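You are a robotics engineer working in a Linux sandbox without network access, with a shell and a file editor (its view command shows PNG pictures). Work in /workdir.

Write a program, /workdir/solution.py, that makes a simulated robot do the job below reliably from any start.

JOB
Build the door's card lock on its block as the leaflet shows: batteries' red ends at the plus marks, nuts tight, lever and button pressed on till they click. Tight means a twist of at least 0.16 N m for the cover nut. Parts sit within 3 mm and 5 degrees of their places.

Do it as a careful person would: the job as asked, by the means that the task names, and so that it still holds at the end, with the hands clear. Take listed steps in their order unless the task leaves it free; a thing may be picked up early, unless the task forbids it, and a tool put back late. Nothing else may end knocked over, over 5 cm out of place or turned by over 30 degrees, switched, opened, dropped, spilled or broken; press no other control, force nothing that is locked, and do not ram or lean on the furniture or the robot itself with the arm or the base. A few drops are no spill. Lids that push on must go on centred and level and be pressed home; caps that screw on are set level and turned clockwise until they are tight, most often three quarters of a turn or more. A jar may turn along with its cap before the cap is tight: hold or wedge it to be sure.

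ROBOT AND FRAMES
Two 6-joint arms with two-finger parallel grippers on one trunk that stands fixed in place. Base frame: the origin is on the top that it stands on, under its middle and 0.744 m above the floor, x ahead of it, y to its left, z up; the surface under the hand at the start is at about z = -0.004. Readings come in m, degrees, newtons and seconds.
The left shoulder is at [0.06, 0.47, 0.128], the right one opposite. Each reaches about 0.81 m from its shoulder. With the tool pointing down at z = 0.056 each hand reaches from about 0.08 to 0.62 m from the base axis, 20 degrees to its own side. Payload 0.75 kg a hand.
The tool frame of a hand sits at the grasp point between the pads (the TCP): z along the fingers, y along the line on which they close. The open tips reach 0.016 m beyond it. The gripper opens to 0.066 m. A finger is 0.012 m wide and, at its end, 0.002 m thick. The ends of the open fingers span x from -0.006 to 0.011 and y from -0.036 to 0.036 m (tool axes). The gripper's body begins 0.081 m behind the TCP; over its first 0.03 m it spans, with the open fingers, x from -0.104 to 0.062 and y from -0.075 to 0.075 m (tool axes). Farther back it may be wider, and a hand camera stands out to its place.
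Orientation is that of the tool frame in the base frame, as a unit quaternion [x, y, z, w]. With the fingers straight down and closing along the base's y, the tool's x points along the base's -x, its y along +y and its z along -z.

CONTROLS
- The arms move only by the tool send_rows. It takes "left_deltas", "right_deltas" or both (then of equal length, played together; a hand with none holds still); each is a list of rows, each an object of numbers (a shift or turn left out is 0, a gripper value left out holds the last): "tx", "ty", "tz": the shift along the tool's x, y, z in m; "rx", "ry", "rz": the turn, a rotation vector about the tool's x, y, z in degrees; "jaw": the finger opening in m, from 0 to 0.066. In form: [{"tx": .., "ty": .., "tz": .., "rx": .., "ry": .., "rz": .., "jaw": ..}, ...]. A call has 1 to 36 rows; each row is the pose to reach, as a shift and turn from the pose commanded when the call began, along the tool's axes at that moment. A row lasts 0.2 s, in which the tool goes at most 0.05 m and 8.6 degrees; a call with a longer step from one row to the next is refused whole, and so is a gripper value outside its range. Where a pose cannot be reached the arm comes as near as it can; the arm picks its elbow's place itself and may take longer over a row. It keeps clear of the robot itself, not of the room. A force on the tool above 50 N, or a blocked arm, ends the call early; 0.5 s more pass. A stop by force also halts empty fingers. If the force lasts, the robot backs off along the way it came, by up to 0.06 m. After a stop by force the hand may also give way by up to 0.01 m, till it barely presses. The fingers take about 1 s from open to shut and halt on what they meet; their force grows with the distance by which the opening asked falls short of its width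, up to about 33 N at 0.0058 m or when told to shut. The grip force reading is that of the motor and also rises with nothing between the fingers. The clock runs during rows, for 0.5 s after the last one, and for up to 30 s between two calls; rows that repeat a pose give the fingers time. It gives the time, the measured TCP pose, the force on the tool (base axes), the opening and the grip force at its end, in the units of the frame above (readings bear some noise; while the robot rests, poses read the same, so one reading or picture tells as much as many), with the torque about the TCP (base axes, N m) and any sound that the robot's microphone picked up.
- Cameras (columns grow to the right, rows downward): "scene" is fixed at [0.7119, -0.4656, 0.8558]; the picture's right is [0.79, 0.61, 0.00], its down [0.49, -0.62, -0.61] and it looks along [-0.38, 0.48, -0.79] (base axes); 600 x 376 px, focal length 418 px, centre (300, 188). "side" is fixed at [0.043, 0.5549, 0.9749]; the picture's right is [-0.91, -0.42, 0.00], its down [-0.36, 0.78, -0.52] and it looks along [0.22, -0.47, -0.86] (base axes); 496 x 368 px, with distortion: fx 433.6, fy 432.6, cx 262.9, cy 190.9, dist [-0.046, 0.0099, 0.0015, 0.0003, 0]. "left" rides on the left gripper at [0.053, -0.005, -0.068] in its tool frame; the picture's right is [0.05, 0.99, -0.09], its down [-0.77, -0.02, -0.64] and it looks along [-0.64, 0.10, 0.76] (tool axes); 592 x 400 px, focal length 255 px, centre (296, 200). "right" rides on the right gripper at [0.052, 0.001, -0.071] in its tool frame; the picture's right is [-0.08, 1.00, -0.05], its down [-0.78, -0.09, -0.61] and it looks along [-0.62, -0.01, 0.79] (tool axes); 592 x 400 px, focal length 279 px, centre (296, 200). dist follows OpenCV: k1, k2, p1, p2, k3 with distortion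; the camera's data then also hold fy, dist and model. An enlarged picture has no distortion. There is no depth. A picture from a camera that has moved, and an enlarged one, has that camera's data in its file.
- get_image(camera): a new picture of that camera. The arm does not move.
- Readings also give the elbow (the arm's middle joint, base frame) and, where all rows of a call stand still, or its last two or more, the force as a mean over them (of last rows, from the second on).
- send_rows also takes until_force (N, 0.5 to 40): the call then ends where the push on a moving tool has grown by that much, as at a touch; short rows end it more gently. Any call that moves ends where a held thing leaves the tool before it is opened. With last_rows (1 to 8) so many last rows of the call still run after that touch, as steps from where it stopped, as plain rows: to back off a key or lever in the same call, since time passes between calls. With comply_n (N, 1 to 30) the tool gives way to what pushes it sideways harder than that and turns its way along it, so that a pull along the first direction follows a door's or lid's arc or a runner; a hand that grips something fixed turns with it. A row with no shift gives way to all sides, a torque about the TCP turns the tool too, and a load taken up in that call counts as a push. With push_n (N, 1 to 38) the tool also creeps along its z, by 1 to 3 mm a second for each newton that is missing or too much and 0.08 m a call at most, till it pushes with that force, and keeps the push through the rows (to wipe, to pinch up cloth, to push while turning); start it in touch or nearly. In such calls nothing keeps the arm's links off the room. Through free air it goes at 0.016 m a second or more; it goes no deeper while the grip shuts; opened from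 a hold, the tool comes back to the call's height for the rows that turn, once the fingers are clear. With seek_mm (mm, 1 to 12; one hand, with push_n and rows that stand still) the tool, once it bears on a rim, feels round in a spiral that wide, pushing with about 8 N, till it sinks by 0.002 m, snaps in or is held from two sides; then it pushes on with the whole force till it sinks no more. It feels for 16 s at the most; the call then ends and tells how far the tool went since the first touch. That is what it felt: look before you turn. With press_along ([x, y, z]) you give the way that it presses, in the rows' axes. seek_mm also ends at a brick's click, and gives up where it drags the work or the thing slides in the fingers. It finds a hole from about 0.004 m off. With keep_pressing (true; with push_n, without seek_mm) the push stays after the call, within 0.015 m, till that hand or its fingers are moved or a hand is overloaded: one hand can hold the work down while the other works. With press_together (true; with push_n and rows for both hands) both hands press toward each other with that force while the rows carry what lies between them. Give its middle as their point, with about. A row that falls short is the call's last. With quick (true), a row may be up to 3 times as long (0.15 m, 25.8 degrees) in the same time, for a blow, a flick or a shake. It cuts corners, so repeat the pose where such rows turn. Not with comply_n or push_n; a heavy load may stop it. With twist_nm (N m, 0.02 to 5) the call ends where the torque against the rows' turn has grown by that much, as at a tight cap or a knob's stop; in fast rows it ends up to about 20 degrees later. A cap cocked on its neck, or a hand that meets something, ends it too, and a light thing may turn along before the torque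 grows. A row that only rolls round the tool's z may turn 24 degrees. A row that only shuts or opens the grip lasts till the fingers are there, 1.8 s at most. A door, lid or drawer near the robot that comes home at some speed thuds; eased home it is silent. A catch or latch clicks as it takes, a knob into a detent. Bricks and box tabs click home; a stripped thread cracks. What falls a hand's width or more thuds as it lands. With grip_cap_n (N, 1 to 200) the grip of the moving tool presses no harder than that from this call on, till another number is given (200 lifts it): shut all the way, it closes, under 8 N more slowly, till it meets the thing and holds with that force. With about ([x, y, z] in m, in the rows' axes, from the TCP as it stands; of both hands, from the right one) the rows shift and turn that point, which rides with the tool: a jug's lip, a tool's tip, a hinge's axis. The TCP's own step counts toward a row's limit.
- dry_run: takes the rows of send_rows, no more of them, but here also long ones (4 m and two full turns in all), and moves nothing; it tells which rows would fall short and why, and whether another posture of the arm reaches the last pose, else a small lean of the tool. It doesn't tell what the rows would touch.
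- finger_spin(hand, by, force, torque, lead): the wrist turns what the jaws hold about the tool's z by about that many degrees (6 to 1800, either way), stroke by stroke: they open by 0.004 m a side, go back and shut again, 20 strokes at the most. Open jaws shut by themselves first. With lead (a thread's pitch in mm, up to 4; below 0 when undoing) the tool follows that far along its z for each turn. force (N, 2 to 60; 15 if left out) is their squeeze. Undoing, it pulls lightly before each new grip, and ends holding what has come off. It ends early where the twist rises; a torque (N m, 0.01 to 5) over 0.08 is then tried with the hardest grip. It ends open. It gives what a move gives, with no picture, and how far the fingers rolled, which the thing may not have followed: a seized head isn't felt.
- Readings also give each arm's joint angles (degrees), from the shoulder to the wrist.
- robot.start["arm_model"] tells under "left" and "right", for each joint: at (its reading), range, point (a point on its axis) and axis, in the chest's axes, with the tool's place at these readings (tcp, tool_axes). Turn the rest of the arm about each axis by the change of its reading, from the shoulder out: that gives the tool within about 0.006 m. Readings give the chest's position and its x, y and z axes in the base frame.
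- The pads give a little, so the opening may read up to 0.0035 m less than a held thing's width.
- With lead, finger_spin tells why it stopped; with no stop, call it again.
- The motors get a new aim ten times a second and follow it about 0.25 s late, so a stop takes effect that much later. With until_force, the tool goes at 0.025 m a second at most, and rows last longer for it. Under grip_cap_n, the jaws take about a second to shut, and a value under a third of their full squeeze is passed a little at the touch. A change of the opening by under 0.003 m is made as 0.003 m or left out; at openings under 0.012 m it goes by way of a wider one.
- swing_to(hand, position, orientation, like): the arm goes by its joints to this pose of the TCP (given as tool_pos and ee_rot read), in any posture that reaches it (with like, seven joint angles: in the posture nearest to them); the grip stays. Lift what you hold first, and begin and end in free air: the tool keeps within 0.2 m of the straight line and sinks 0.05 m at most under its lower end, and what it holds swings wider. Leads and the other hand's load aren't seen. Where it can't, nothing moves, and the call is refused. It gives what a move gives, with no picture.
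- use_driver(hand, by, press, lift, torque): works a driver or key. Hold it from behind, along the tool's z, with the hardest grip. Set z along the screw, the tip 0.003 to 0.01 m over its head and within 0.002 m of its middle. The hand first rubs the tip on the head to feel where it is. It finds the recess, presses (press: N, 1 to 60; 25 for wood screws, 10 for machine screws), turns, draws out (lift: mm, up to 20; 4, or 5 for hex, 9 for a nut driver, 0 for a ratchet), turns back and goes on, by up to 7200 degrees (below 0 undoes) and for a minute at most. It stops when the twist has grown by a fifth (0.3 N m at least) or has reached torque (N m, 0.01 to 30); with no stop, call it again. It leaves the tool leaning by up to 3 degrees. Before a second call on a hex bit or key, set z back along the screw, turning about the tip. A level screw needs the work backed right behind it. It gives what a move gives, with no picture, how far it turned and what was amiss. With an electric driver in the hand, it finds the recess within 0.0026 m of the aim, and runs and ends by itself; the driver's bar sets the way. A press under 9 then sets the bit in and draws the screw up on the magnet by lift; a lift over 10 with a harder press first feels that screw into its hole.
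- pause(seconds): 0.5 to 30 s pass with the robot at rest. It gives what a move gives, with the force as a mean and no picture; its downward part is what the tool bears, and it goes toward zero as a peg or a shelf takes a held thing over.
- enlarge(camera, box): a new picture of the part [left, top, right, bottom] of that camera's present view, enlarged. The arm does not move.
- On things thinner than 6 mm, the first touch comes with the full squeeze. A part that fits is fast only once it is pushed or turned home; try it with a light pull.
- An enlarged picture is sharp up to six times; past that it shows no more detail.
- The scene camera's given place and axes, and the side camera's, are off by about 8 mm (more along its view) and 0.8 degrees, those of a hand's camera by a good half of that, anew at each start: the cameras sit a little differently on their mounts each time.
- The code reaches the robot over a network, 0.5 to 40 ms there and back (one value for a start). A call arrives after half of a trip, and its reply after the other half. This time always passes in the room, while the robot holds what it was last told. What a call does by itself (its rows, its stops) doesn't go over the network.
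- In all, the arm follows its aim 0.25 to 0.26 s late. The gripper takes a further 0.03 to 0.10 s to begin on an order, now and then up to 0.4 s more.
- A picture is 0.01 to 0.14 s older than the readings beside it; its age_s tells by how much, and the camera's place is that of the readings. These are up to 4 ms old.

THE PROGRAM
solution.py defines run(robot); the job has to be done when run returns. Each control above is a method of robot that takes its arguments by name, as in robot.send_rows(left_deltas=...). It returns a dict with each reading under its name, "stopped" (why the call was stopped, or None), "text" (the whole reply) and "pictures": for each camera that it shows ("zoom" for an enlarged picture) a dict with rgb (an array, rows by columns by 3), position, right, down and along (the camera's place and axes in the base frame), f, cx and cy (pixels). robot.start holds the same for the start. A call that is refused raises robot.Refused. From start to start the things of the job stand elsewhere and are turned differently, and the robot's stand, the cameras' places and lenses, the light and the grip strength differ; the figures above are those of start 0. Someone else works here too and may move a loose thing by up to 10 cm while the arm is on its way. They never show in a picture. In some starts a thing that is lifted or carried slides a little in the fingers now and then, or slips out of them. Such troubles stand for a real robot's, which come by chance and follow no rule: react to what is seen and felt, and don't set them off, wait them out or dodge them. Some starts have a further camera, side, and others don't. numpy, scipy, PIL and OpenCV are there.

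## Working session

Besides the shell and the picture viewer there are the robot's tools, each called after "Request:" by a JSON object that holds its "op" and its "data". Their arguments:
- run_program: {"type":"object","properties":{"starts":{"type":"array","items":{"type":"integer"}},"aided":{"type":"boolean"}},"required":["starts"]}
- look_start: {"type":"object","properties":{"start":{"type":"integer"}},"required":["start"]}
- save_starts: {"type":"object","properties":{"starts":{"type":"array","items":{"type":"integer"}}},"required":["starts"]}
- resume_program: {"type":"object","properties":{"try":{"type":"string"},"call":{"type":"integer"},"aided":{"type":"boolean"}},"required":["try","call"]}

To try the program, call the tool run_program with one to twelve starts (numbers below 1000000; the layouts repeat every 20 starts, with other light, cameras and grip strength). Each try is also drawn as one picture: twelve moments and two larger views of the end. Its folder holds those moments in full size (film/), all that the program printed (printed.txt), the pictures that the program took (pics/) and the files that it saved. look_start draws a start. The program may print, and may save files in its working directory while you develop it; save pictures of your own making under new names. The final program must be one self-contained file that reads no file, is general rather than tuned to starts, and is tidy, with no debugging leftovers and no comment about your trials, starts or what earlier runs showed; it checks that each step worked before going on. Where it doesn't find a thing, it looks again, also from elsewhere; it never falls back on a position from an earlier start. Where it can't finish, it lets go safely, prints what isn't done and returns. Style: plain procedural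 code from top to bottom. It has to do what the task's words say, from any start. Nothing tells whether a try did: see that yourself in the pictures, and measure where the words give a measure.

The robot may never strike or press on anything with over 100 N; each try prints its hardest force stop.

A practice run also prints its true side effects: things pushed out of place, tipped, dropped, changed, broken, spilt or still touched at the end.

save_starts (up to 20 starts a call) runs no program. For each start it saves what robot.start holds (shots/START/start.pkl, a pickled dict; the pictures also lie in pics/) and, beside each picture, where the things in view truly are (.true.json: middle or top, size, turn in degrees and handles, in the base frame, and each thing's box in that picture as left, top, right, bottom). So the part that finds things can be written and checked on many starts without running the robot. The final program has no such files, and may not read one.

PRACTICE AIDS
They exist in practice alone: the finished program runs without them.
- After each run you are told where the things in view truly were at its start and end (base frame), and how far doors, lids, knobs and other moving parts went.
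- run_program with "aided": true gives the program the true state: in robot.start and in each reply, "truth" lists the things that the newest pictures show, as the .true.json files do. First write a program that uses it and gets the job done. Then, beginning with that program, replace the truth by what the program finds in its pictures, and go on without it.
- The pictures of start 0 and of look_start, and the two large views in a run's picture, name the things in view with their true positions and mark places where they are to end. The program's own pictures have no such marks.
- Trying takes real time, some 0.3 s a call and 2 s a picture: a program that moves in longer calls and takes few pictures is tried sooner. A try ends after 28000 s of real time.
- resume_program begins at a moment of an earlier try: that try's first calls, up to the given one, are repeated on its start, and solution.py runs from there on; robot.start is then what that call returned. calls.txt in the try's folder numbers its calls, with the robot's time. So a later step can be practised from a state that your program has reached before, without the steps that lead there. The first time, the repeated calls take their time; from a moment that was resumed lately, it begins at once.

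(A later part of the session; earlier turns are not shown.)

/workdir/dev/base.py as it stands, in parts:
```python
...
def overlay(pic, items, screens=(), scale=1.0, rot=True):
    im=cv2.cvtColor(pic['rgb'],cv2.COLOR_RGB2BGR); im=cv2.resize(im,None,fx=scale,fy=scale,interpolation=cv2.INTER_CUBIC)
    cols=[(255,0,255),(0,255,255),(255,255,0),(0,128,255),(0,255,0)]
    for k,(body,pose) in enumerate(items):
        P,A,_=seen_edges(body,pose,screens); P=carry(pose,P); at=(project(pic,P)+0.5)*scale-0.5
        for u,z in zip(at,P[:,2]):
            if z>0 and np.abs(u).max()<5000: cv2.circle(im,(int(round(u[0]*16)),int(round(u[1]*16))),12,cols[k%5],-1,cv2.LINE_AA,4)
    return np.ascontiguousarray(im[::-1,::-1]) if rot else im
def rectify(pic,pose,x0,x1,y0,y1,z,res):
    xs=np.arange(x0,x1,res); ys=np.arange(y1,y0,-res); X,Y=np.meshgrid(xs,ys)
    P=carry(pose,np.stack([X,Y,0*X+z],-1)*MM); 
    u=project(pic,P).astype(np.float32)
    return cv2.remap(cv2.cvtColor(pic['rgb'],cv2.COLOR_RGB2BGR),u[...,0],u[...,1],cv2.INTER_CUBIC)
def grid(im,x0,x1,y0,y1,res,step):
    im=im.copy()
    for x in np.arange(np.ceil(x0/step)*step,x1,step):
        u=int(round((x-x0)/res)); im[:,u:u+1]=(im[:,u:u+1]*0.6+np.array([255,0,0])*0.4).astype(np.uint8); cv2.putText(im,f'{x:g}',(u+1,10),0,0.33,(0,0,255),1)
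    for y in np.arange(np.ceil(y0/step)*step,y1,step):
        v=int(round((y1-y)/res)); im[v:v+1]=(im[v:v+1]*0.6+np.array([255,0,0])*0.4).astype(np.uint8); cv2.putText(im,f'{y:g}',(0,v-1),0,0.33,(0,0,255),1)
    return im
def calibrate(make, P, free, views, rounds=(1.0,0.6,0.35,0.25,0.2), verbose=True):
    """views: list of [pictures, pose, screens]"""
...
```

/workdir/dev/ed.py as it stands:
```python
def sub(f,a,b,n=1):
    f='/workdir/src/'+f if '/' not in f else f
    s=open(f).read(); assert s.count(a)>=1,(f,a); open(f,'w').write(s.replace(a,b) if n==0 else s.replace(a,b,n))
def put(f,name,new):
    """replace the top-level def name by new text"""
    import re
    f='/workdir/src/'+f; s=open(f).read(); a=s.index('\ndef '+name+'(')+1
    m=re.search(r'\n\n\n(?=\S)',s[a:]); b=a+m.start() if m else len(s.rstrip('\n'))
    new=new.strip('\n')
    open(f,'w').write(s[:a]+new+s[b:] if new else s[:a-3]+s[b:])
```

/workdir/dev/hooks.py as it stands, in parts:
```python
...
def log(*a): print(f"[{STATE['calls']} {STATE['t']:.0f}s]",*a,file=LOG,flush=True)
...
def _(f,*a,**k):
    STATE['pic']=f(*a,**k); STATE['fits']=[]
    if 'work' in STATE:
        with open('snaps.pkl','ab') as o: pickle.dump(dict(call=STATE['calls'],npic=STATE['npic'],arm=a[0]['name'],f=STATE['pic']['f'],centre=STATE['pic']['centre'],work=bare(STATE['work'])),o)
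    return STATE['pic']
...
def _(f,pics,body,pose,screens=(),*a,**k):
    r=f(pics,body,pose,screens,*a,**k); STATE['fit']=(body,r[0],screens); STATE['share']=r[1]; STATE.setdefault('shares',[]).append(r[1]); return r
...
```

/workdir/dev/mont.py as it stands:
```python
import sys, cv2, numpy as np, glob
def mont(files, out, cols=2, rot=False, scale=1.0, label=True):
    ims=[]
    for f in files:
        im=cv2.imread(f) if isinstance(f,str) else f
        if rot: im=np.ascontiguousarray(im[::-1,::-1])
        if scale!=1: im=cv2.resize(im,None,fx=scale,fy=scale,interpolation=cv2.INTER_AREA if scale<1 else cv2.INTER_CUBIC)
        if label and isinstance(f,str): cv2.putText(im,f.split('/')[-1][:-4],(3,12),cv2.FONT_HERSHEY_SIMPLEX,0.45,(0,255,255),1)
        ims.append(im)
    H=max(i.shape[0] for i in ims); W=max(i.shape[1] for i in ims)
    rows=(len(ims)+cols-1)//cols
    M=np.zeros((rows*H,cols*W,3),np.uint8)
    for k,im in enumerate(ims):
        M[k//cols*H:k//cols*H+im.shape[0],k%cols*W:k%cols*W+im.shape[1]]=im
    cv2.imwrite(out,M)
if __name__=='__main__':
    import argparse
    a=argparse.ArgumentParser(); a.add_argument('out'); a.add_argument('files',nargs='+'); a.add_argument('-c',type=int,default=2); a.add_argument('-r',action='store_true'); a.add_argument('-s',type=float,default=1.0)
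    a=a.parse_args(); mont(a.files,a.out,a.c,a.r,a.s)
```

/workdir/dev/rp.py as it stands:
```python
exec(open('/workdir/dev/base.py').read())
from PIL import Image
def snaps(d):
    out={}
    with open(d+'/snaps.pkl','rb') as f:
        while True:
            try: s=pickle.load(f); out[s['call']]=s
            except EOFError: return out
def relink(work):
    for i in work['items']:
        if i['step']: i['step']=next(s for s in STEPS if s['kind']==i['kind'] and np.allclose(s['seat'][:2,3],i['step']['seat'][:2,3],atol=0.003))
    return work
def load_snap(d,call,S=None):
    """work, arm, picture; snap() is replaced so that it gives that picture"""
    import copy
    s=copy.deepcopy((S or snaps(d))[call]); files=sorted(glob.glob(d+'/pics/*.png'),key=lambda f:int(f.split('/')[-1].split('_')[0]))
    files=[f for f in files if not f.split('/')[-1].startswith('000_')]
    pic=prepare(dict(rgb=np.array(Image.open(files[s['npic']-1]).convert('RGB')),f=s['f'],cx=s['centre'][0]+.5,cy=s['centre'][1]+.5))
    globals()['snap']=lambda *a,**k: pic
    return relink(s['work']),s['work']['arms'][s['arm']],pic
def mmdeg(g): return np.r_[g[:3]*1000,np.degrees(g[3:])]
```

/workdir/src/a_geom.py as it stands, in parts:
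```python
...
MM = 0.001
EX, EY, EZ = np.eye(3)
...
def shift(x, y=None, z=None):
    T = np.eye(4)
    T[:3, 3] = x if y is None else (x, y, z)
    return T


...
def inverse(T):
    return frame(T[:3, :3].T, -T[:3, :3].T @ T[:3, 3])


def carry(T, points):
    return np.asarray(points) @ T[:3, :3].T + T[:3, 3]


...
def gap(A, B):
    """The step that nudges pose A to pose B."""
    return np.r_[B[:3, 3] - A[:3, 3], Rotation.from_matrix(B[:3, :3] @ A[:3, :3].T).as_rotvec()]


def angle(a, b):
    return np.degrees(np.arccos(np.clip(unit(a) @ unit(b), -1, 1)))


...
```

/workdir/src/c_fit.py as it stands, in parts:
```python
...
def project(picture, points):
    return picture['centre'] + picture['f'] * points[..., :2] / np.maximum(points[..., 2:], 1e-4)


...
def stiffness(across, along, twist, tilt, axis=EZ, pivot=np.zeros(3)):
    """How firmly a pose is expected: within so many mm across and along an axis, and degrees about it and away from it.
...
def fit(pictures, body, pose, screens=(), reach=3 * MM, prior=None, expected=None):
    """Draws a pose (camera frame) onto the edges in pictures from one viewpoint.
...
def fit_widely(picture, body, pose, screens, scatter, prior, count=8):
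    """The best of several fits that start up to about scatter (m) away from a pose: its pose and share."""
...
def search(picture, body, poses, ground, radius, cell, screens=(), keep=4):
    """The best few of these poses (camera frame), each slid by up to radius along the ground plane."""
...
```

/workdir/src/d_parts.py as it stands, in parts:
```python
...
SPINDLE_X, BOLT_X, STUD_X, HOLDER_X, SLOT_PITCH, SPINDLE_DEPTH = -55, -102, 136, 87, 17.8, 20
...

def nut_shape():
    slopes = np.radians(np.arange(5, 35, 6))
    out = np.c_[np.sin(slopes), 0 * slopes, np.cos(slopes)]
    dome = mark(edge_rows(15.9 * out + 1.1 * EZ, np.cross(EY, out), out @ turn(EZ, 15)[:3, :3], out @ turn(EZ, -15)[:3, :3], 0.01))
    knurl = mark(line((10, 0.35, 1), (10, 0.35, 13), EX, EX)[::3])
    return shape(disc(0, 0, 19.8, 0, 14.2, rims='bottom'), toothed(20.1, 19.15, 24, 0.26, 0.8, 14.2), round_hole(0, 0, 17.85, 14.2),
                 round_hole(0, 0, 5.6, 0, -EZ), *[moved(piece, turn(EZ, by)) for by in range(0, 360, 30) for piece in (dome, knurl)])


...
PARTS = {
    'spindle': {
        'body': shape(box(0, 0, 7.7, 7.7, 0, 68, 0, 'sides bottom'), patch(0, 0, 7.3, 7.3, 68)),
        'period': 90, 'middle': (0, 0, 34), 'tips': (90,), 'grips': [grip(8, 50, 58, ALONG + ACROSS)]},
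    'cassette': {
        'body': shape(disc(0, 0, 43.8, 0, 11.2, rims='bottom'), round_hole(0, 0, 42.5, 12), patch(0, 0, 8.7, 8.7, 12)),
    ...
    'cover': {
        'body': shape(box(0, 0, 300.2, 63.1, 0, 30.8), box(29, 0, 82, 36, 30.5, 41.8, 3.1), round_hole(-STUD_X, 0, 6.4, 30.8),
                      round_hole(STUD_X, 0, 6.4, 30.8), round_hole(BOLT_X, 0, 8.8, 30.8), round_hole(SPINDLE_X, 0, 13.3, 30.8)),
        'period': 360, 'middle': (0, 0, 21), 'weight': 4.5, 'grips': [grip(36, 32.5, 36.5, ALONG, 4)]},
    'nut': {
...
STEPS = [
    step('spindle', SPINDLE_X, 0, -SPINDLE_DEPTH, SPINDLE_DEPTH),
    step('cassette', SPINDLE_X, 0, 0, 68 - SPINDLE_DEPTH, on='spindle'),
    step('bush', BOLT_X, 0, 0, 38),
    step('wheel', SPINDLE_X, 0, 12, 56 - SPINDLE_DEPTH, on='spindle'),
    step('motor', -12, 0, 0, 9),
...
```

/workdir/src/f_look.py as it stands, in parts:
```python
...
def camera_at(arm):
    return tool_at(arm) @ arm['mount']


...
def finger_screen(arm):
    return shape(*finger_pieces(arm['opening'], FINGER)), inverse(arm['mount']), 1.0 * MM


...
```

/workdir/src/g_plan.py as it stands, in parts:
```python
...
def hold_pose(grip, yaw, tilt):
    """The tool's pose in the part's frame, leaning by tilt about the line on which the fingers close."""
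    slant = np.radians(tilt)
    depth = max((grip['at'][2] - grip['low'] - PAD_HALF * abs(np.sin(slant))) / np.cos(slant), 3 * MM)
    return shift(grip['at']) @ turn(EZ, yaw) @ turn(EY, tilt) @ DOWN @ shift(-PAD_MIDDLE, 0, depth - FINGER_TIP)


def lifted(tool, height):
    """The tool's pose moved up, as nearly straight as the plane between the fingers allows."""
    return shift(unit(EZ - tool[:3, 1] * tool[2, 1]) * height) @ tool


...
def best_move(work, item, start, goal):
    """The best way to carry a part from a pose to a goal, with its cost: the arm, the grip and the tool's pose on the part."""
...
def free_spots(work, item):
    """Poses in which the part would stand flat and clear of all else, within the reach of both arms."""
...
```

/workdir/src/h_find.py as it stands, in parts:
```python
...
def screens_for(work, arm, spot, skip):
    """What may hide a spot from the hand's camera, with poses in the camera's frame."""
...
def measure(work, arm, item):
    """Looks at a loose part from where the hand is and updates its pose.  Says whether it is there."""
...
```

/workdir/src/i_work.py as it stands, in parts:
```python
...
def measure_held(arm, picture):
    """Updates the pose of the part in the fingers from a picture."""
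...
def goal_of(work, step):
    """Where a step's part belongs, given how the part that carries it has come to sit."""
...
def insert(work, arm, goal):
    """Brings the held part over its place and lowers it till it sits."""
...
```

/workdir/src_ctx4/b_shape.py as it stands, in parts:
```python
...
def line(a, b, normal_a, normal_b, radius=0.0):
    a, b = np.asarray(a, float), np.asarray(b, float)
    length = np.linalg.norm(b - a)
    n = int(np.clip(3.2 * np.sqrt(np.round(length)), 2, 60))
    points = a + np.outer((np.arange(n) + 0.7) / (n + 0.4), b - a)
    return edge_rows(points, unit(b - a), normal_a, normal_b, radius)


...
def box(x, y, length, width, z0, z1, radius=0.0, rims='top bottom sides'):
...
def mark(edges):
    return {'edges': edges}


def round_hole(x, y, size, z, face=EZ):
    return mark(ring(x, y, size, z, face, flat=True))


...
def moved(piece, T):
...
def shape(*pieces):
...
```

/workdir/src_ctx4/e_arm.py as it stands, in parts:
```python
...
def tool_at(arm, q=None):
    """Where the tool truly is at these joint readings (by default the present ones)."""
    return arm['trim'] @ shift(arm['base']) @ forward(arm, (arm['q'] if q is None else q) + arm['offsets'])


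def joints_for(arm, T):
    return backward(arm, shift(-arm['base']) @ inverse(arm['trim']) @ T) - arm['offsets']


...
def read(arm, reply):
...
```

View /workdir/v/a.png

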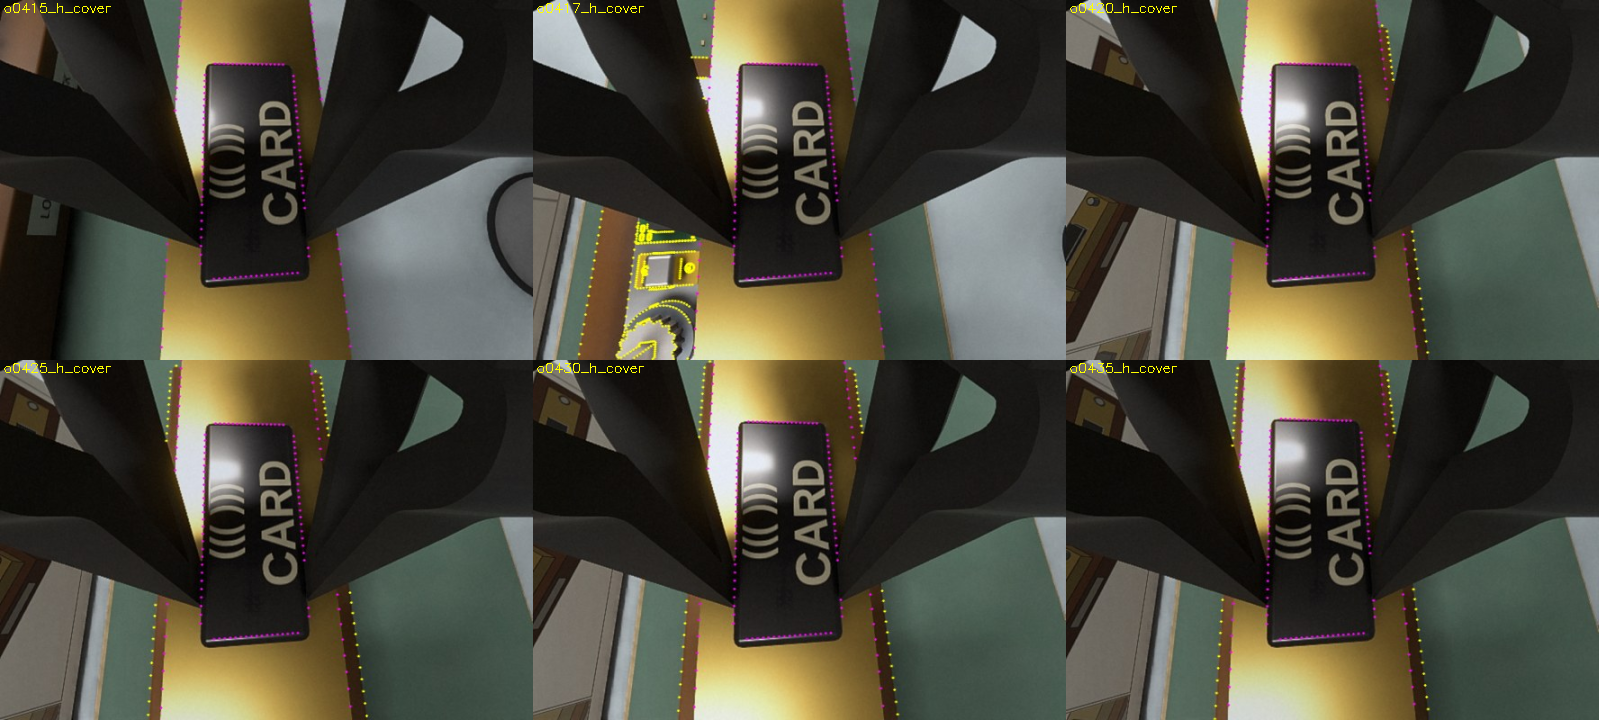

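```bash
cd /workdir && cat > dev/st.py <<'E'
import sys,re,glob,collections
S=collections.defaultdict(list)
for d in sys.argv[1:]:
    kind=None
    for l in open(d+'/log.txt'):
        m=re.search(r'STEP (\d+) (\w+)',l)
        if m: kind=m[2]; rec={'looks':0,'press':[],'s':d.split('start')[1]}; S[kind].append(rec); continue
        if not kind: continue
        if 'SEATED' in l: rec['done']=True
        if rec.get('done'): continue
        if 'lock share' in l and '/0.00' in l: rec['looks']+=1
        m=re.search(r'PRESS (\S+) err \[(.*?)\] F \[(.*?)\]',l)
        if m: rec['press'].append('%.1f@%.0f'%(float(m[2].split()[2]),float(m[3].split()[2])))
for k,v in S.items(): print(k,' | '.join('%s: %d %s'%(r['s'],r['looks'],' '.join(r['press'])) for r in v if r['looks']))
E
python3 dev/st.py runs/032_*; cat > /tmp/a.py <<'E'
exec(open('/workdir/dev/rp.py').read())
work=relink(pickle.load(open('runs/032_start62/state_674_12.pkl','rb')))
item=[i for i in work['items'] if i['kind']=='nut' and not i['step']][0]; goal=goal_of(work,STEPS[12]); print(item['pose'][:3,3],angle(item['pose'][:3,2],EZ),goal['pose'][:3,3])
for a in work['arms'].values():
    print(a['name'],mmdeg(gap(np.eye(4),a['trim'])),a['offsets'],a['base'])
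    T=goal['pose']@hold_pose(PARTS['nut']['grips'][0],0,0)
    print(joints_for(a,T),joints_for(a,lifted(T,goal['hover'])))
sp=free_spots(work,item); print([s[:3,3] for s in sp],[best_move(work,item,p,goal)[0] for p in sp],[best_move(work,item,item['pose'],{'pose':p,'hover':.03})[0] for p in sp])
E
python3 /tmp/a.py; grep FOUND runs/032_start62/log.txt
```

```text
spindle 60: 1 -0.1@14 | 61: 4  | 61: 1 -1.4@7 | 62: 1 0.8@9 | 62: 2 -1.1@13 | 63: 4  | 64: 1 0.0@2 | 65: 1 0.9@13
cassette 60: 2 -0.8@11 | 61: 1 -0.5@6 | 62: 1 -0.5@9 | 64: 1 -0.1@9 | 65: 1 -0.2@6
bush 60: 1 -0.0@8 | 61: 1 0.1@8 | 62: 2 -0.6@8 | 64: 1 0.2@3 | 65: 1 -0.1@6
wheel 60: 1 -2.3@7 | 61: 1 0.1@9 | 62: 4  | 62: 1 0.0@10 | 64: 1 0.9@12
motor 60: 1 0.2@11 | 61: 1 0.0@12 | 62: 1 0.4@12 | 64: 1 0.3@7
circuit 60: 1 -0.2@3 | 61: 1 -0.1@9 | 62: 1 0.3@12 | 64: 1 -0.0@9
holder 60: 1 -0.2@4 | 61: 1 -0.1@9 | 62: 1 -0.2@9 | 64: 1 -0.2@12
battery 60: 1 2.8@12 -0.2@16 | 60: 1 2.4@12 1.9@17 1.3@28 0.9@36 | 60: 1 1.6@7 -0.7@17 | 61: 1 0.4@7 | 61: 1 1.7@7 1.2@17 0.8@25 | 61: 1 -0.7@6 | 62: 1 1.9@8 -0.3@15 | 62: 1 1.8@6 1.3@21 1.1@29 | 62: 1 2.9@11 0.8@18 | 64: 1 4.5@8 1.8@17 1.6@29 1.4@43 | 64: 1 3.4@12 1.2@20 | 64: 1 2.7@10 -0.6@18
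cover 60: 3 -0.8@10 | 61: 2 -0.2@11 | 62: 2 0.8@10 | 64: 5  | 64: 5  | 64: 5  | 64: 5 
nut 60: 1  | 60: 1  | 61: 2  | 61: 1  | 62: 1 
[ 0.34 -0.41  0.02] 125.42833414836026 [0.39 0.08 0.08]
left [0. 0. 0. 0. 0. 0.] [-0.24 -0.05 -0.01  1.21  0.3   1.03] [ 0. -0.  0.]
[ 50.42  33.36  65.88  -1.21  80.52 -36.34] [ 50.42  32.54  61.5   -1.21  85.71 -36.34]
right [ 0.25 -1.56 -1.2  -0.26  0.08  0.09] [ 0.15  0.44 -0.81 -1.58  2.14 -4.86] [-0.  0. -0.]
[ 58.88  63.02  12.12   1.65 102.83 149.5 ] [ 58.88  60.53  12.12   1.65 105.32 149.5 ]
[array([0.24, 0.  , 0.  ]), array([ 0.24, -0.06,  0.  ]), array([0.24, 0.06, 0.  ])] [np.float64(0.0), np.float64(0.2515386626168888), np.float64(0.0)] [inf, inf, inf]
[82 153s] FOUND 13 views cpu 19 spindle 1.00 [429 188  39] t0; cassette 0.60 [278 294  11] t2; bush 0.61 [362 318  11] t0; wheel 0.64 [312 161  10] t1; motor 0.63 [289 224  15] t2; circuit 0.59 [473 288  13] t0; holder 0.55 [ 456 -399   13] t0; battery 0.51 [ 368 -334   12] t0; battery 0.49 [ 256 -243   12] t0; battery 0.71 [ 222 -374   12] t0; cover 0.56 [252 -67  26] t0; nut 0.49 [ 285 -305   13] t1; nut 0.33 [ 341 -416   16] t125; lever 0.47 [188 173  16] t13; button 0.40 [ 369 -392   16] t1
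```

```bash
cd /workdir && for s in 60 61 62 64; do echo == $s; awk '/STEP 10/{f=1;n++} /STEP 11/{f=0} f&&n<3' runs/032_start$s/log.txt | grep "plan\|measure\|held\|SEATED\|lock share" | sed -E 's/ +/ /g' | cut -c1-140 | head -14; done; rm -f v/a.png; python3 - <<'E'
import cv2,glob,sys
sys.path.insert(0,'dev'); from mont import mont
f=sorted(glob.glob('runs/032_start64/o0[34]*_cover.jpg')); print(f[:12])
ims=[cv2.imread(x) for x in (f[4],f[5],f[6])]
mont(ims,'v/a.png',3,scale=1.0)
E
```

```text
== 60
[376 674s] plan cover left w 36.00000000000001 tilt -8 direct q [ 64. 33. 74. 2. 77. -17.] cpu 0.0
[379 684s] measure cover True share 0.83 moved [ 1.44 1.68 -1.35 0.61 -0.7 -0.25] tilt 0.0 rest 0.1
[381 687s] measure cover True share 0.79 moved [-0.13 -0.26 -0.05 -0.02 -0. -0.05] tilt 0.0 rest 0.1
[386 694s] held share 0.67/0.68 open 35.7 moved [ 0.07 -0. -0.19 0.13 0.05 0.01]
[389 704s] held share 0.72/0.72 open 35.7 moved [ 0.08 -0.17 -0.06 0.26 0.06 0.02]
[389 704s] lock share 0.46/0.46 trim [-1.46 1.85 -0.75 0.14 0.11 0. ]
[392 710s] held share 0.61/0.61 open 35.7 moved [-0.08 0.06 0. -0.1 -0.13 -0.02]
[392 710s] lock share 0.00/0.00 trim [0. 0. 0. 0. 0. 0.]
[397 718s] held share 0.71/0.71 open 35.7 moved [ 0.03 -0.05 -0. 0.1 0.1 0.01]
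[397 718s] lock share 0.31/0.00 trim [ 0.4 0.04 0.14 0.01 -0.01 0.01]
[402 724s] held share 0.70/0.70 open 35.7 moved [-0.35 -0.02 -0.18 0.02 -0.54 0.01]
[402 724s] lock share 0.30/0.00 trim [ 0.26 0.02 0.36 0.01 -0.01 0. ]
[412 740s] lock share 0.11/0.11 trim [0. 0. 0. 0. 0. 0.]
[412 740s] SEATED cover share 0.38/0.77 score 0.77 off [ 1.47 0.33 -0.08 -0.41 0.21 -0.15] at [-0.22 1.49 -2.08 -0.24 -0.39 -0.15] False
== 61
[413 732s] plan cover left w 36.00000000000001 tilt 0 direct q [ 63. 22. 93. 0. 64. -27.] cpu 0.1
[416 743s] measure cover True share 0.87 moved [ 0.52 0.07 -0.98 0.02 -0.08 -0.13] tilt 0.1 rest 0.0
[418 745s] measure cover True share 0.85 moved [ 0.32 -0.11 -0.06 -0.02 0. 0.04] tilt 0.0 rest 0.0
[423 753s] held share 0.78/0.79 open 35.5 moved [ 0.04 0.11 -0.33 -0.03 0.07 0.07]
[426 762s] held share 0.75/0.79 open 35.5 moved [ 0.43 -0.08 2.33 0.18 -0.02 0.06]
[426 762s] lock share 0.55/0.55 trim [-0.8 0.51 -0.43 0.07 0.04 0.13]
[429 769s] held share 0.79/0.80 open 35.5 moved [-0.3 -0.05 0.32 0.03 -0.1 -0.02]
[429 769s] lock share 0.00/0.00 trim [0. 0. 0. 0. 0. 0.]
[434 775s] held share 0.67/0.67 open 35.5 moved [-0.12 0. 0.06 -0.05 -0.09 -0.01]
[434 775s] lock share 0.57/0.00 trim [ 0.09 -0. 0.05 -0. -0. -0.01]
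[444 790s] lock share 0.10/0.10 trim [0. 0. 0. 0. 0. 0.]
[444 790s] SEATED cover share 0.80/0.80 score 0.79 off [ 0.04 -0.12 -0.03 -0.15 -0.04 0.18] at [ 0.12 0.04 -2.03 0.04 -0.15 0.18] False
== 62
[441 762s] plan cover right w 36.00000000000001 tilt -8 direct q [ 67. 28. 84. -3. 73. -23.] cpu 0.1
[443 766s] measure cover True share 0.65 moved [ 2.19 2.73 0.52 -0. 0.38 -0.15] tilt 0.0 rest 0.7
[445 768s] measure cover True share 0.65 moved [ 0.1 0.55 -0.04 -0.01 -0. 0. ] tilt 0.0 rest 0.6
[450 776s] held share 0.61/0.65 open 35.5 moved [-0.16 -0.06 0.04 0.24 0.14 0.04]
[453 786s] held share 0.61/0.68 open 35.5 moved [-0.08 0.04 0.08 -0.09 0.01 -0.01]
[453 786s] lock share 0.48/0.48 trim [-1.07 0.1 1.03 0.02 0.01 -0.1 ]
[456 792s] held share 0.60/0.68 open 35.5 moved [ 3.06 0.06 0.41 -0.19 -0.39 -0.08]
[456 792s] lock share 0.62/0.00 trim [ 0.23 0.02 0.07 0. -0.01 -0. ]
[461 800s] held share 0.63/0.63 open 35.5 moved [-0.01 -0. -0.01 0.01 -0.01 0.02]
[461 800s] lock share 0.69/0.00 trim [-0.13 -0.01 -0.05 -0. 0. 0.01]
[471 815s] lock share 0.07/0.07 trim [0. 0. 0. 0. 0. 0.]
[471 815s] SEATED cover share 0.71/0.78 score 0.59 off [-0.27 -0.33 0.24 -0.58 -0.06 -0.09] at [ 0.31 -0.3 -1.76 0.02 -0.58 -0.09] False
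== 64
[385 680s] plan cover right w 36.00000000000001 tilt 0 ('via', array([0.25, 0. , 0.01])) q [ 63. 34. 71. 2. 75. 151.] cpu 0.9
[387 684s] measure cover True share 0.86 moved [ 0.08 -2.21 -2.58 -1.45 0.12 0.05] tilt 0.1 rest -0.3
[389 687s] measure cover True share 0.80 moved [-0.29 -0.39 0.03 0.02 -0. -0.04] tilt 0.1 rest -0.3
[394 694s] held share 0.75/0.76 open 35.3 moved [ 0.13 0.08 -0.31 -0.27 0.24 0.03]
[397 705s] held share 0.75/0.75 open 35.3 moved [ 0.21 -0.08 -0.24 0.05 0.07 -0.02]
[403 715s] plan cover right w 36.00000000000001 tilt -24 direct q [ 62. 21. 98. 19. 43. 138.] cpu 0.2
[405 722s] measure cover True share 0.70 moved [-0.13 -0.45 0.62 0. -0.01 -0.41] tilt 0.0 rest 0.6
[407 725s] measure cover True share 0.51 moved [-0.38 -2.46 0.26 -0.01 0. -0.03] tilt 0.0 rest 0.9
[415 736s] held share 0.67/0.69 open 35.3 moved [ 0.74 0.04 -0.18 -0.3 -0. -0.11]
[417 739s] held share 0.68/0.69 open 35.3 moved [ 0.09 0.11 -0.06 -0.23 0.04 -0.09]
[417 739s] lock share 0.48/0.47 trim [-0.77 -0.17 -0.13 -0.13 0.21 0.16]
[420 746s] held share 0.70/0.71 open 35.3 moved [ 0.03 0.04 -0.03 -0.11 0.03 -0.04]
[420 746s] lock share 0.77/0.00 trim [ 0.2 0.01 -0.07 0. -0.01 0.01]
[425 754s] held share 0.69/0.69 open 35.3 moved [ 0. 0.02 -0.01 -0.04 0.01 -0.01]
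['runs/032_start64/o0387_m_cover.jpg', 'runs/032_start64/o0389_m_cover.jpg', 'runs/032_start64/o0394_h_cover.jpg', 'runs/032_start64/o0397_h_cover.jpg', 'runs/032_start64/o0405_m_cover.jpg', 'runs/032_start64/o0407_m_cover.jpg', 'runs/032_start64/o0415_h_cover.jpg', 'runs/032_start64/o0417_h_cover.jpg', 'runs/032_start64/o0420_h_cover.jpg', 'runs/032_start64/o0425_h_cover.jpg', 'runs/032_start64/o0430_h_cover.jpg', 'runs/032_start64/o0435_h_cover.jpg']
```

View /workdir/v/a.png

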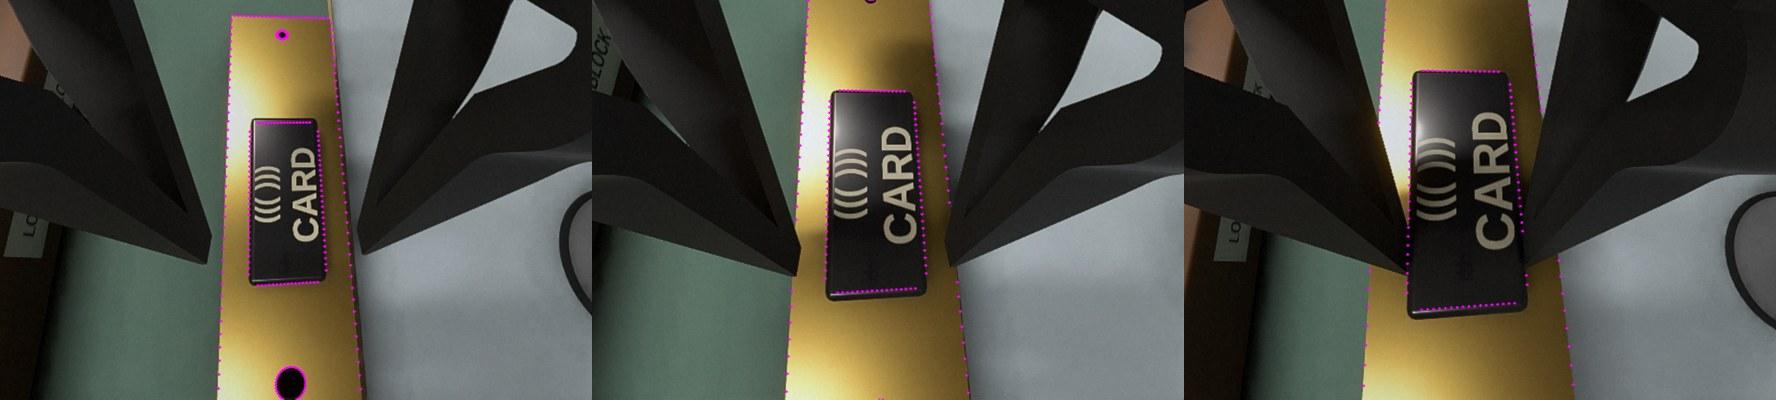

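```bash
cd /workdir && sed -n 28,67p dev/base.py; ls runs/032_start64/pics | head -5; ls runs/032_start64/pics | wc -l; du -sh runs/032_start64
```

```text
def calibrate(make, P, free, views, rounds=(1.0,0.6,0.35,0.25,0.2), verbose=True):
    """views: list of [pictures, pose, screens]"""
    P=dict(P)
    for width in rounds:
        width*=MM
        body=make(P); H=np.eye(len(free))/2.0**2; g=np.zeros(len(free)); sc=[]
        alts=[]
        for k in free:
            Q=dict(P); Q[k]+=0.01; b=make(Q)
            if len(b['edges'])!=len(body['edges']): Q[k]-=0.02; alts.append((make(Q),-0.01))
            else: alts.append((b,0.01))
        for v in views:
            pr,ex=(v[3]['prior'],v[3]['expected']) if isinstance(v[3],dict) and 'prior' in v[3] else (stiffness(20,20,20,20),v[1])
            v[1],s,_=fit(v[0],body,v[1],v[2],reach=3*width,prior=pr,expected=ex); sc.append(s)
            m=match_edges(v[0],body,v[1],v[2],2.5*width)
            if m is None or s<0.2: continue
            d,w,J=misfit(m,v[1],width); eye=inverse(v[1])[:3,3]; p0=outline(body,eye)[0][m[5]]
            A=np.stack([(((outline(b,eye)[0][m[5]]-p0)@v[1][:3,:3].T)*J[:,:3]).sum(1)/e for b,e in alts],1)
            W=w/(2*m[4])**2
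            JJ=(J.T*W)@J+pr; JA=(J.T*W)@A
            H+=(A.T*W)@A-JA.T@np.linalg.solve(JJ,JA); g+=(A.T*W)@d-JA.T@np.linalg.solve(JJ,(J.T*W)@d-pr@gap(v[1],ex))
        st=-np.linalg.solve(H,g)
        for k,x in zip(free,st): P[k]+=float(x)
    if verbose:
        sd=np.sqrt(np.diag(np.linalg.inv(H)))
        print('share',np.round(np.percentile(sc,[0,25,50,100]),2),len(sc),' '.join(f'{k}={P[k]:.2f}({s:.2f})' for k,s in zip(free,sd)))
    return P
def old_finger_screen(cam_in_tool, opening=0.066):
    pcs=[]
    for s in (1,-1):
        o=opening/2
        N=np.array([[0,-s,0,-o+0.006],[0,0,1,0.021],[0,0,-1,0.09],[1,0,0.17,0.014],[-1,0,0.17,0.014],[0,s,0.75,o+0.022]])
        pcs.append({'edges':np.zeros((0,13)),'planes':N,'slack':0})
    return [(shape(*pcs),inverse(cam_in_tool),0)]
def toolpose(r,h): return frame(Rotation.from_quat(r[h+'_ee_rot']).as_matrix(),r[h+'_tool_pos'])
from PIL import Image
def load_pic(path):
    j=json.load(open(path.replace('.png','.json'))); j['rgb']=np.array(Image.open(path).convert('RGB')); return prepare(j)
def mmdeg(g): return np.r_[g[:3]*1000,np.degrees(g[3:])]
def load_state(path): return pickle.load(open(path,'rb'))
000_left.json
000_left.png
000_right.json
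000_right.png
000_scene.json
304
54M	runs/032_start64
```

```bash
cd /workdir && cat >> dev/rp.py <<'E'
def collect(dirs,kind,tags='mhc'):
    """[pictures, pose (camera frame, after the program's own fit), screens, info]"""
    out=[]
    for d in dirs:
        S=snaps(d); calls=sorted(S)
        for f in sorted(glob.glob(d+f'/o*_[{tags}]_{kind}.jpg')):
            n=f.split('/')[-1]; call,tag=int(n[1:5]),n[6]
            if call not in S or call==calls[-1]: continue
            work,arm,pic=load_snap(d,call,S); eye=inverse(camera_at(arm))
            if tag=='h':
                try: measure_held(arm,pic)
                except Trouble: continue
                out.append([[pic],inverse(arm['mount'])@arm['held']['pose'],[finger_screen(arm)],dict(name=d[-7:]+n,arm=arm,tag=tag)])
            else:
                c=[i for i in work['items'] if i['kind']==kind and i['pose'] is not None]
                if not c: continue
                item=min(c,key=lambda i:np.linalg.norm(i['pose'][:3,3]-tool_at(arm)[:3,3]))
                if measure(work,arm,item): out.append([[pic],eye@item['pose'],screens_for(work,arm,item['pose'][:3,3],[item]),dict(name=d[-7:]+n,arm=arm,tag=tag,work=work)])
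    return out
E
cat > /tmp/a.py <<'E'
exec(open('/workdir/dev/rp.py').read())
V=collect(sorted(glob.glob('runs/032_*')),'cover','mc'); print(len(V))
def make(P): return shape(box(0, 0, P['L'], P['W'], 0, P['H']), box((P['x0']+P['x1'])/2, 0, P['x1']-P['x0'], P['w'], P['z0'], P['z1'], P['r']), round_hole(-STUD_X, 0, 6.4, P['H']),
                      round_hole(STUD_X, 0, 6.4, P['H']), round_hole(BOLT_X, 0, 8.8, P['H']), round_hole(SPINDLE_X, 0, 13.3, P['H']))
P=dict(L=300.2,W=63.1,H=30.8,x0=-12,x1=72,w=36,z0=30.5,z1=41.8,r=3.1)
P=calibrate(make,P,['L','W','x0','x1','w','z1','r'],V,(1.5,1,.6,.4,.3))
mont([overlay(v[0][0],[(make(P),v[1])],v[2]) for v in V[1::3][:6]],'v/a.png',3,scale=0.9)
E
rm -f v/a.png; time python3 /tmp/a.py
```

```text
19
share [0.68 0.78 0.8  0.87] 19 L=300.46(0.42) W=63.44(0.14) x0=-12.15(0.21) x1=71.08(0.34) w=36.00(0.20) z1=41.35(0.59) r=2.59(0.80)
real	0m5.823s
user	0m5.804s
sys	0m0.123s
```

View /workdir/v/a.png

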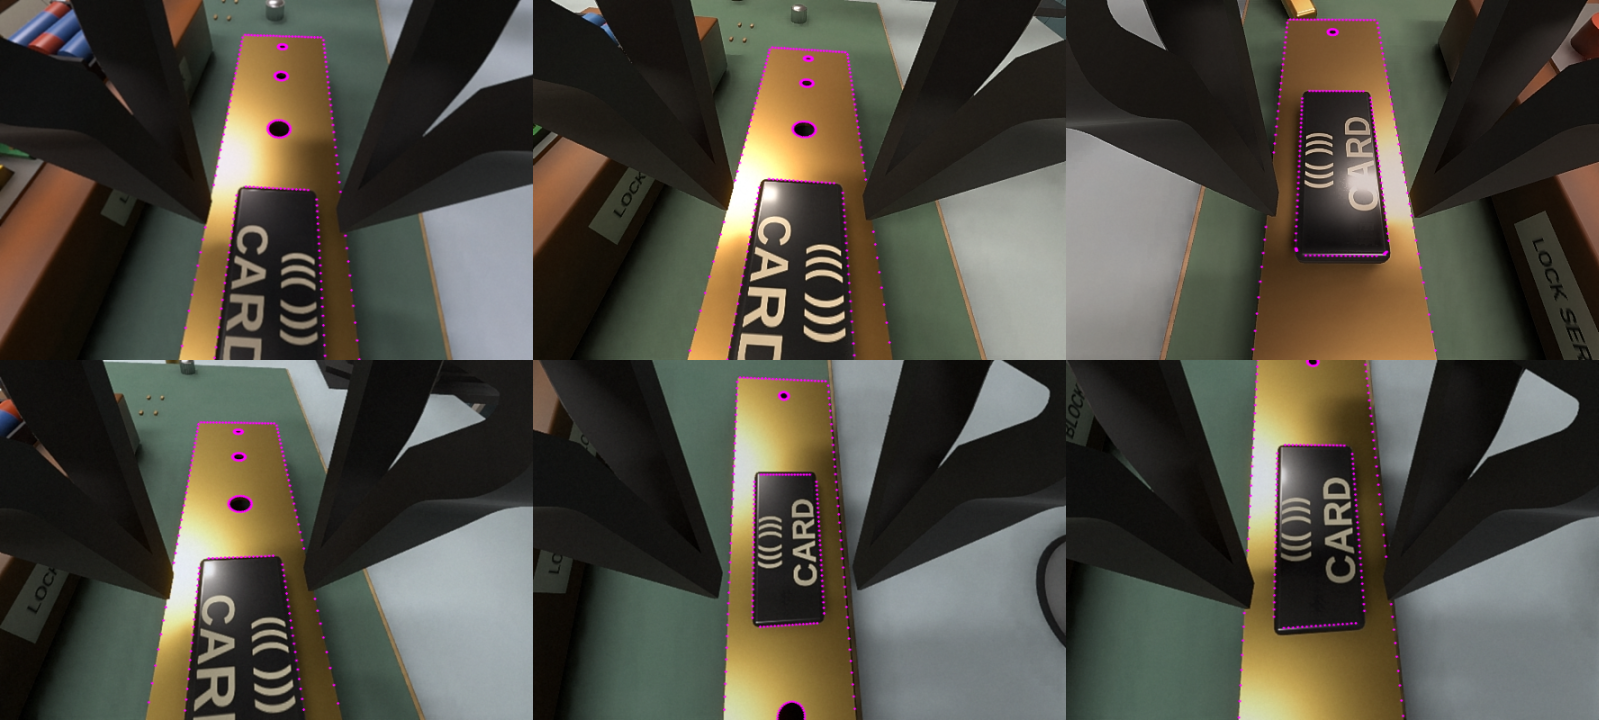

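```bash
cd /workdir && cat > /tmp/a.py <<'E'
exec(open('/workdir/dev/rp.py').read())
V=collect(sorted(glob.glob('runs/032_*')),'cover','mc')
B=PARTS['cover']['body']; pcs=list(B['pieces']); pcs[1]=dict(pcs[1],edges=np.zeros((0,13))); bare=shape(*pcs)
ims=[]
for v in V:
    p,s,F=fit(v[0],bare,v[1],v[2],4*MM); p,s,F=fit(v[0],bare,p,v[2],2*MM); v[1]=p
    e=inverse(p)[:3,3]*1000; print(v[3]['name'],round(s,2),e.round())
for i in (0,4,6,9,11,12):
    v=V[i]; ims.append(grid(rectify(v[0][0],v[1],-25,85,-25,25,42,0.14),-25,85,-25,25,0.14,10))
mont(ims,'v/a.png',2)
E
rm -f v/a.png; time python3 /tmp/a.py
```

```text
start60o0379_m_cover.jpg 0.8 [ 35.  -0. 167.]
start60o0381_m_cover.jpg 0.79 [ 34.  -2. 134.]
start60o0412_c_cover.jpg 0.77 [ 33.  -0. 180.]
start61o0416_m_cover.jpg 0.86 [ 46.  -1. 159.]
start61o0418_m_cover.jpg 0.86 [ 47.  -1. 124.]
start61o0444_c_cover.jpg 0.77 [ 45.  -0. 173.]
start62o0443_m_cover.jpg 0.87 [-31.  15. 167.]
start62o0445_m_cover.jpg 0.85 [-28.  10. 139.]
start62o0471_c_cover.jpg 0.84 [-26.  10. 189.]
start64o0387_m_cover.jpg 0.81 [ 48.   2. 166.]
start64o0389_m_cover.jpg 0.82 [ 49.   0. 132.]
start64o0405_m_cover.jpg 0.84 [ -5.  -1. 174.]
start64o0407_m_cover.jpg 0.84 [ -9.  -1. 140.]
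start64o0454_m_cover.jpg 0.84 [ -1.  -1. 172.]
start64o0456_m_cover.jpg 0.87 [ -9.  -2. 142.]
start64o0502_m_cover.jpg 0.86 [ -2.  -1. 174.]
start64o0504_m_cover.jpg 0.88 [ -5.  -0. 142.]
start64o0549_m_cover.jpg 0.87 [ -1.  -1. 175.]
start64o0551_m_cover.jpg 0.85 [ -4.  -4. 141.]
real	0m4.645s
user	0m4.715s
sys	0m0.096s
```

View /workdir/v/a.png

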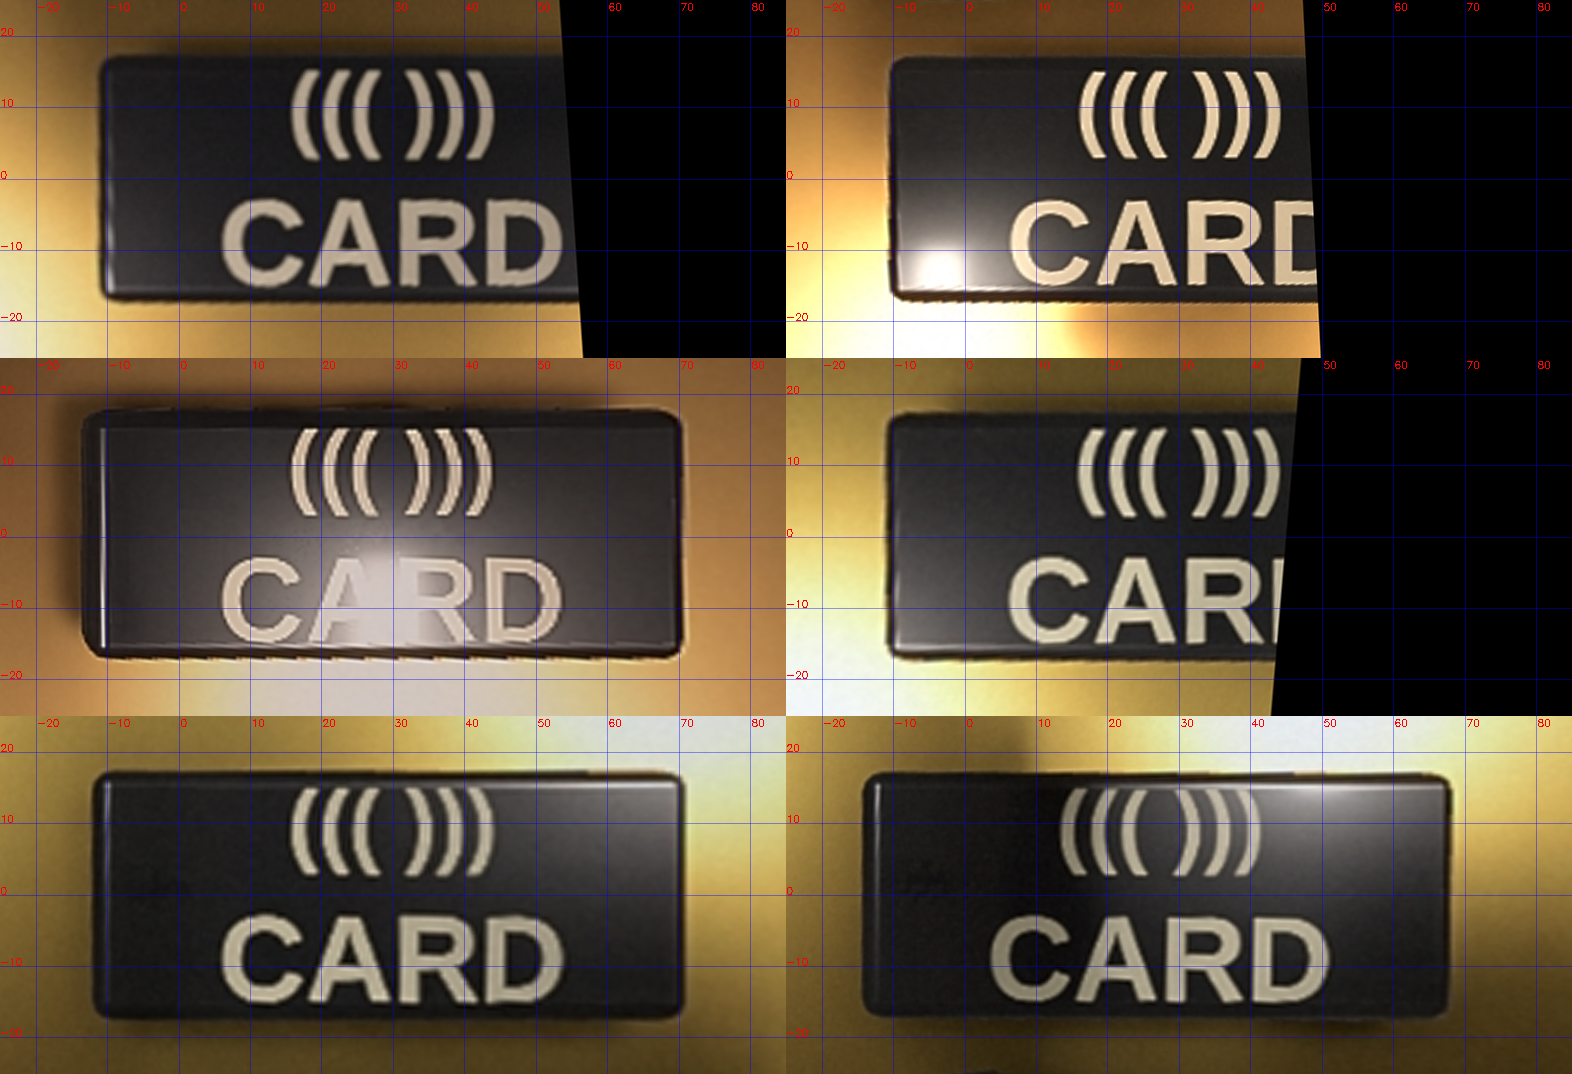

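```bash
cd /workdir && python3 - <<'E'
import sys; sys.path.insert(0,'dev')
from ed import *
sub('d_parts.py',"""        'body': shape(box(0, 0, 300.2, 63.1, 0, 30.8), box(29, 0, 82, 36, 30.5, 41.8, 3.1), round_hole(-STUD_X, 0, 6.4, 30.8),
                      round_hole(STUD_X, 0, 6.4, 30.8), round_hole(BOLT_X, 0, 8.8, 30.8), round_hole(SPINDLE_X, 0, 13.3, 30.8)),
        'period': 360,""","""        'body': cover_shape(), 'period': 360,""")
sub('d_parts.py',"def nut_shape():",'''def cover_shape():
    """The strokes printed on the reader fix the cover lengthwise when its holes are out of view."""
    strokes = ((6, -10.5, -7.5), (31.1, -14.5, -3.3), (43.1, -14.5, -3.3), (45.5, -12.5, -5.3), (53.9, -10.5, -7.5),
               *[(x, 7, 11) for x in (15.8, 26.5, 33.5, 44.2)])
    return shape(box(0, 0, 300.3, 63.3, 0, 30.8), box(30, 0, 83.8, 36, 28, 41.8, 3),
                 *[round_hole(x, 0, size, 30.8) for x, size in ((-STUD_X, 6.4), (BOLT_X, 8.8), (SPINDLE_X, 13.3), (STUD_X, 6.4))],
                 *[mark(line((x, y0, 42), (x, y1, 42), EZ, EZ)) for x, y0, y1 in strokes])


def nut_shape():''')
E
cat > /tmp/a.py <<'E'
exec(open('/workdir/dev/rp.py').read())
D=sorted(glob.glob('runs/032_*'))
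V=collect(D,'cover','mc')
def make(P):
    pcs=list(PARTS['cover']['body']['pieces'])
    return shape(box(0, 0, P['L'], P['W'], 0, 30.8), box(30, 0, P['l'], P['w'], 28, P['z1'], P['r']),*pcs[2:6],*[moved(p,shift(P['dx']*MM,0,P['dz']*MM)) for p in pcs[6:]])
for v in V: v[1]=fit_widely(v[0][0],PARTS['cover']['body'],v[1],v[2],3*MM,stiffness(5,2,2,2))[0]
calibrate(make,dict(L=300.3,W=63.3,l=83.8,w=36,z1=41.8,r=3,dx=0,dz=0),['L','W','l','w','z1','r','dx','dz'],V)
V=collect(D,'spindle','mch'); print(len(V))
ims=[]
for v in V[::3][:18]:
    pic=v[0][0]; at=project(pic,carry(v[1],(0,0,0.062))); z=carry(v[1],(0,0,0.062))[2]; s=pic['f']/z*0.011/130
    M=np.array([[-s,0,at[0]+130*s],[0,-s,at[1]+130*s]]); ims.append(cv2.warpAffine(pic['rgb'][...,::-1].copy(),M,(260,300),flags=cv2.INTER_CUBIC|cv2.WARP_INVERSE_MAP))
mont(ims,'v/a.png',6)
E
rm -f v/a.png; time python3 /tmp/a.py
```

```text
share [0.74 0.79 0.81 0.86] 19 L=300.24(0.39) W=63.06(0.10) l=85.00(0.27) w=35.85(0.13) z1=41.41(0.43) r=2.99(0.59) dx=0.10(0.09) dz=-0.72(0.24)
56
real	0m15.076s
user	0m14.919s
sys	0m0.229s
```

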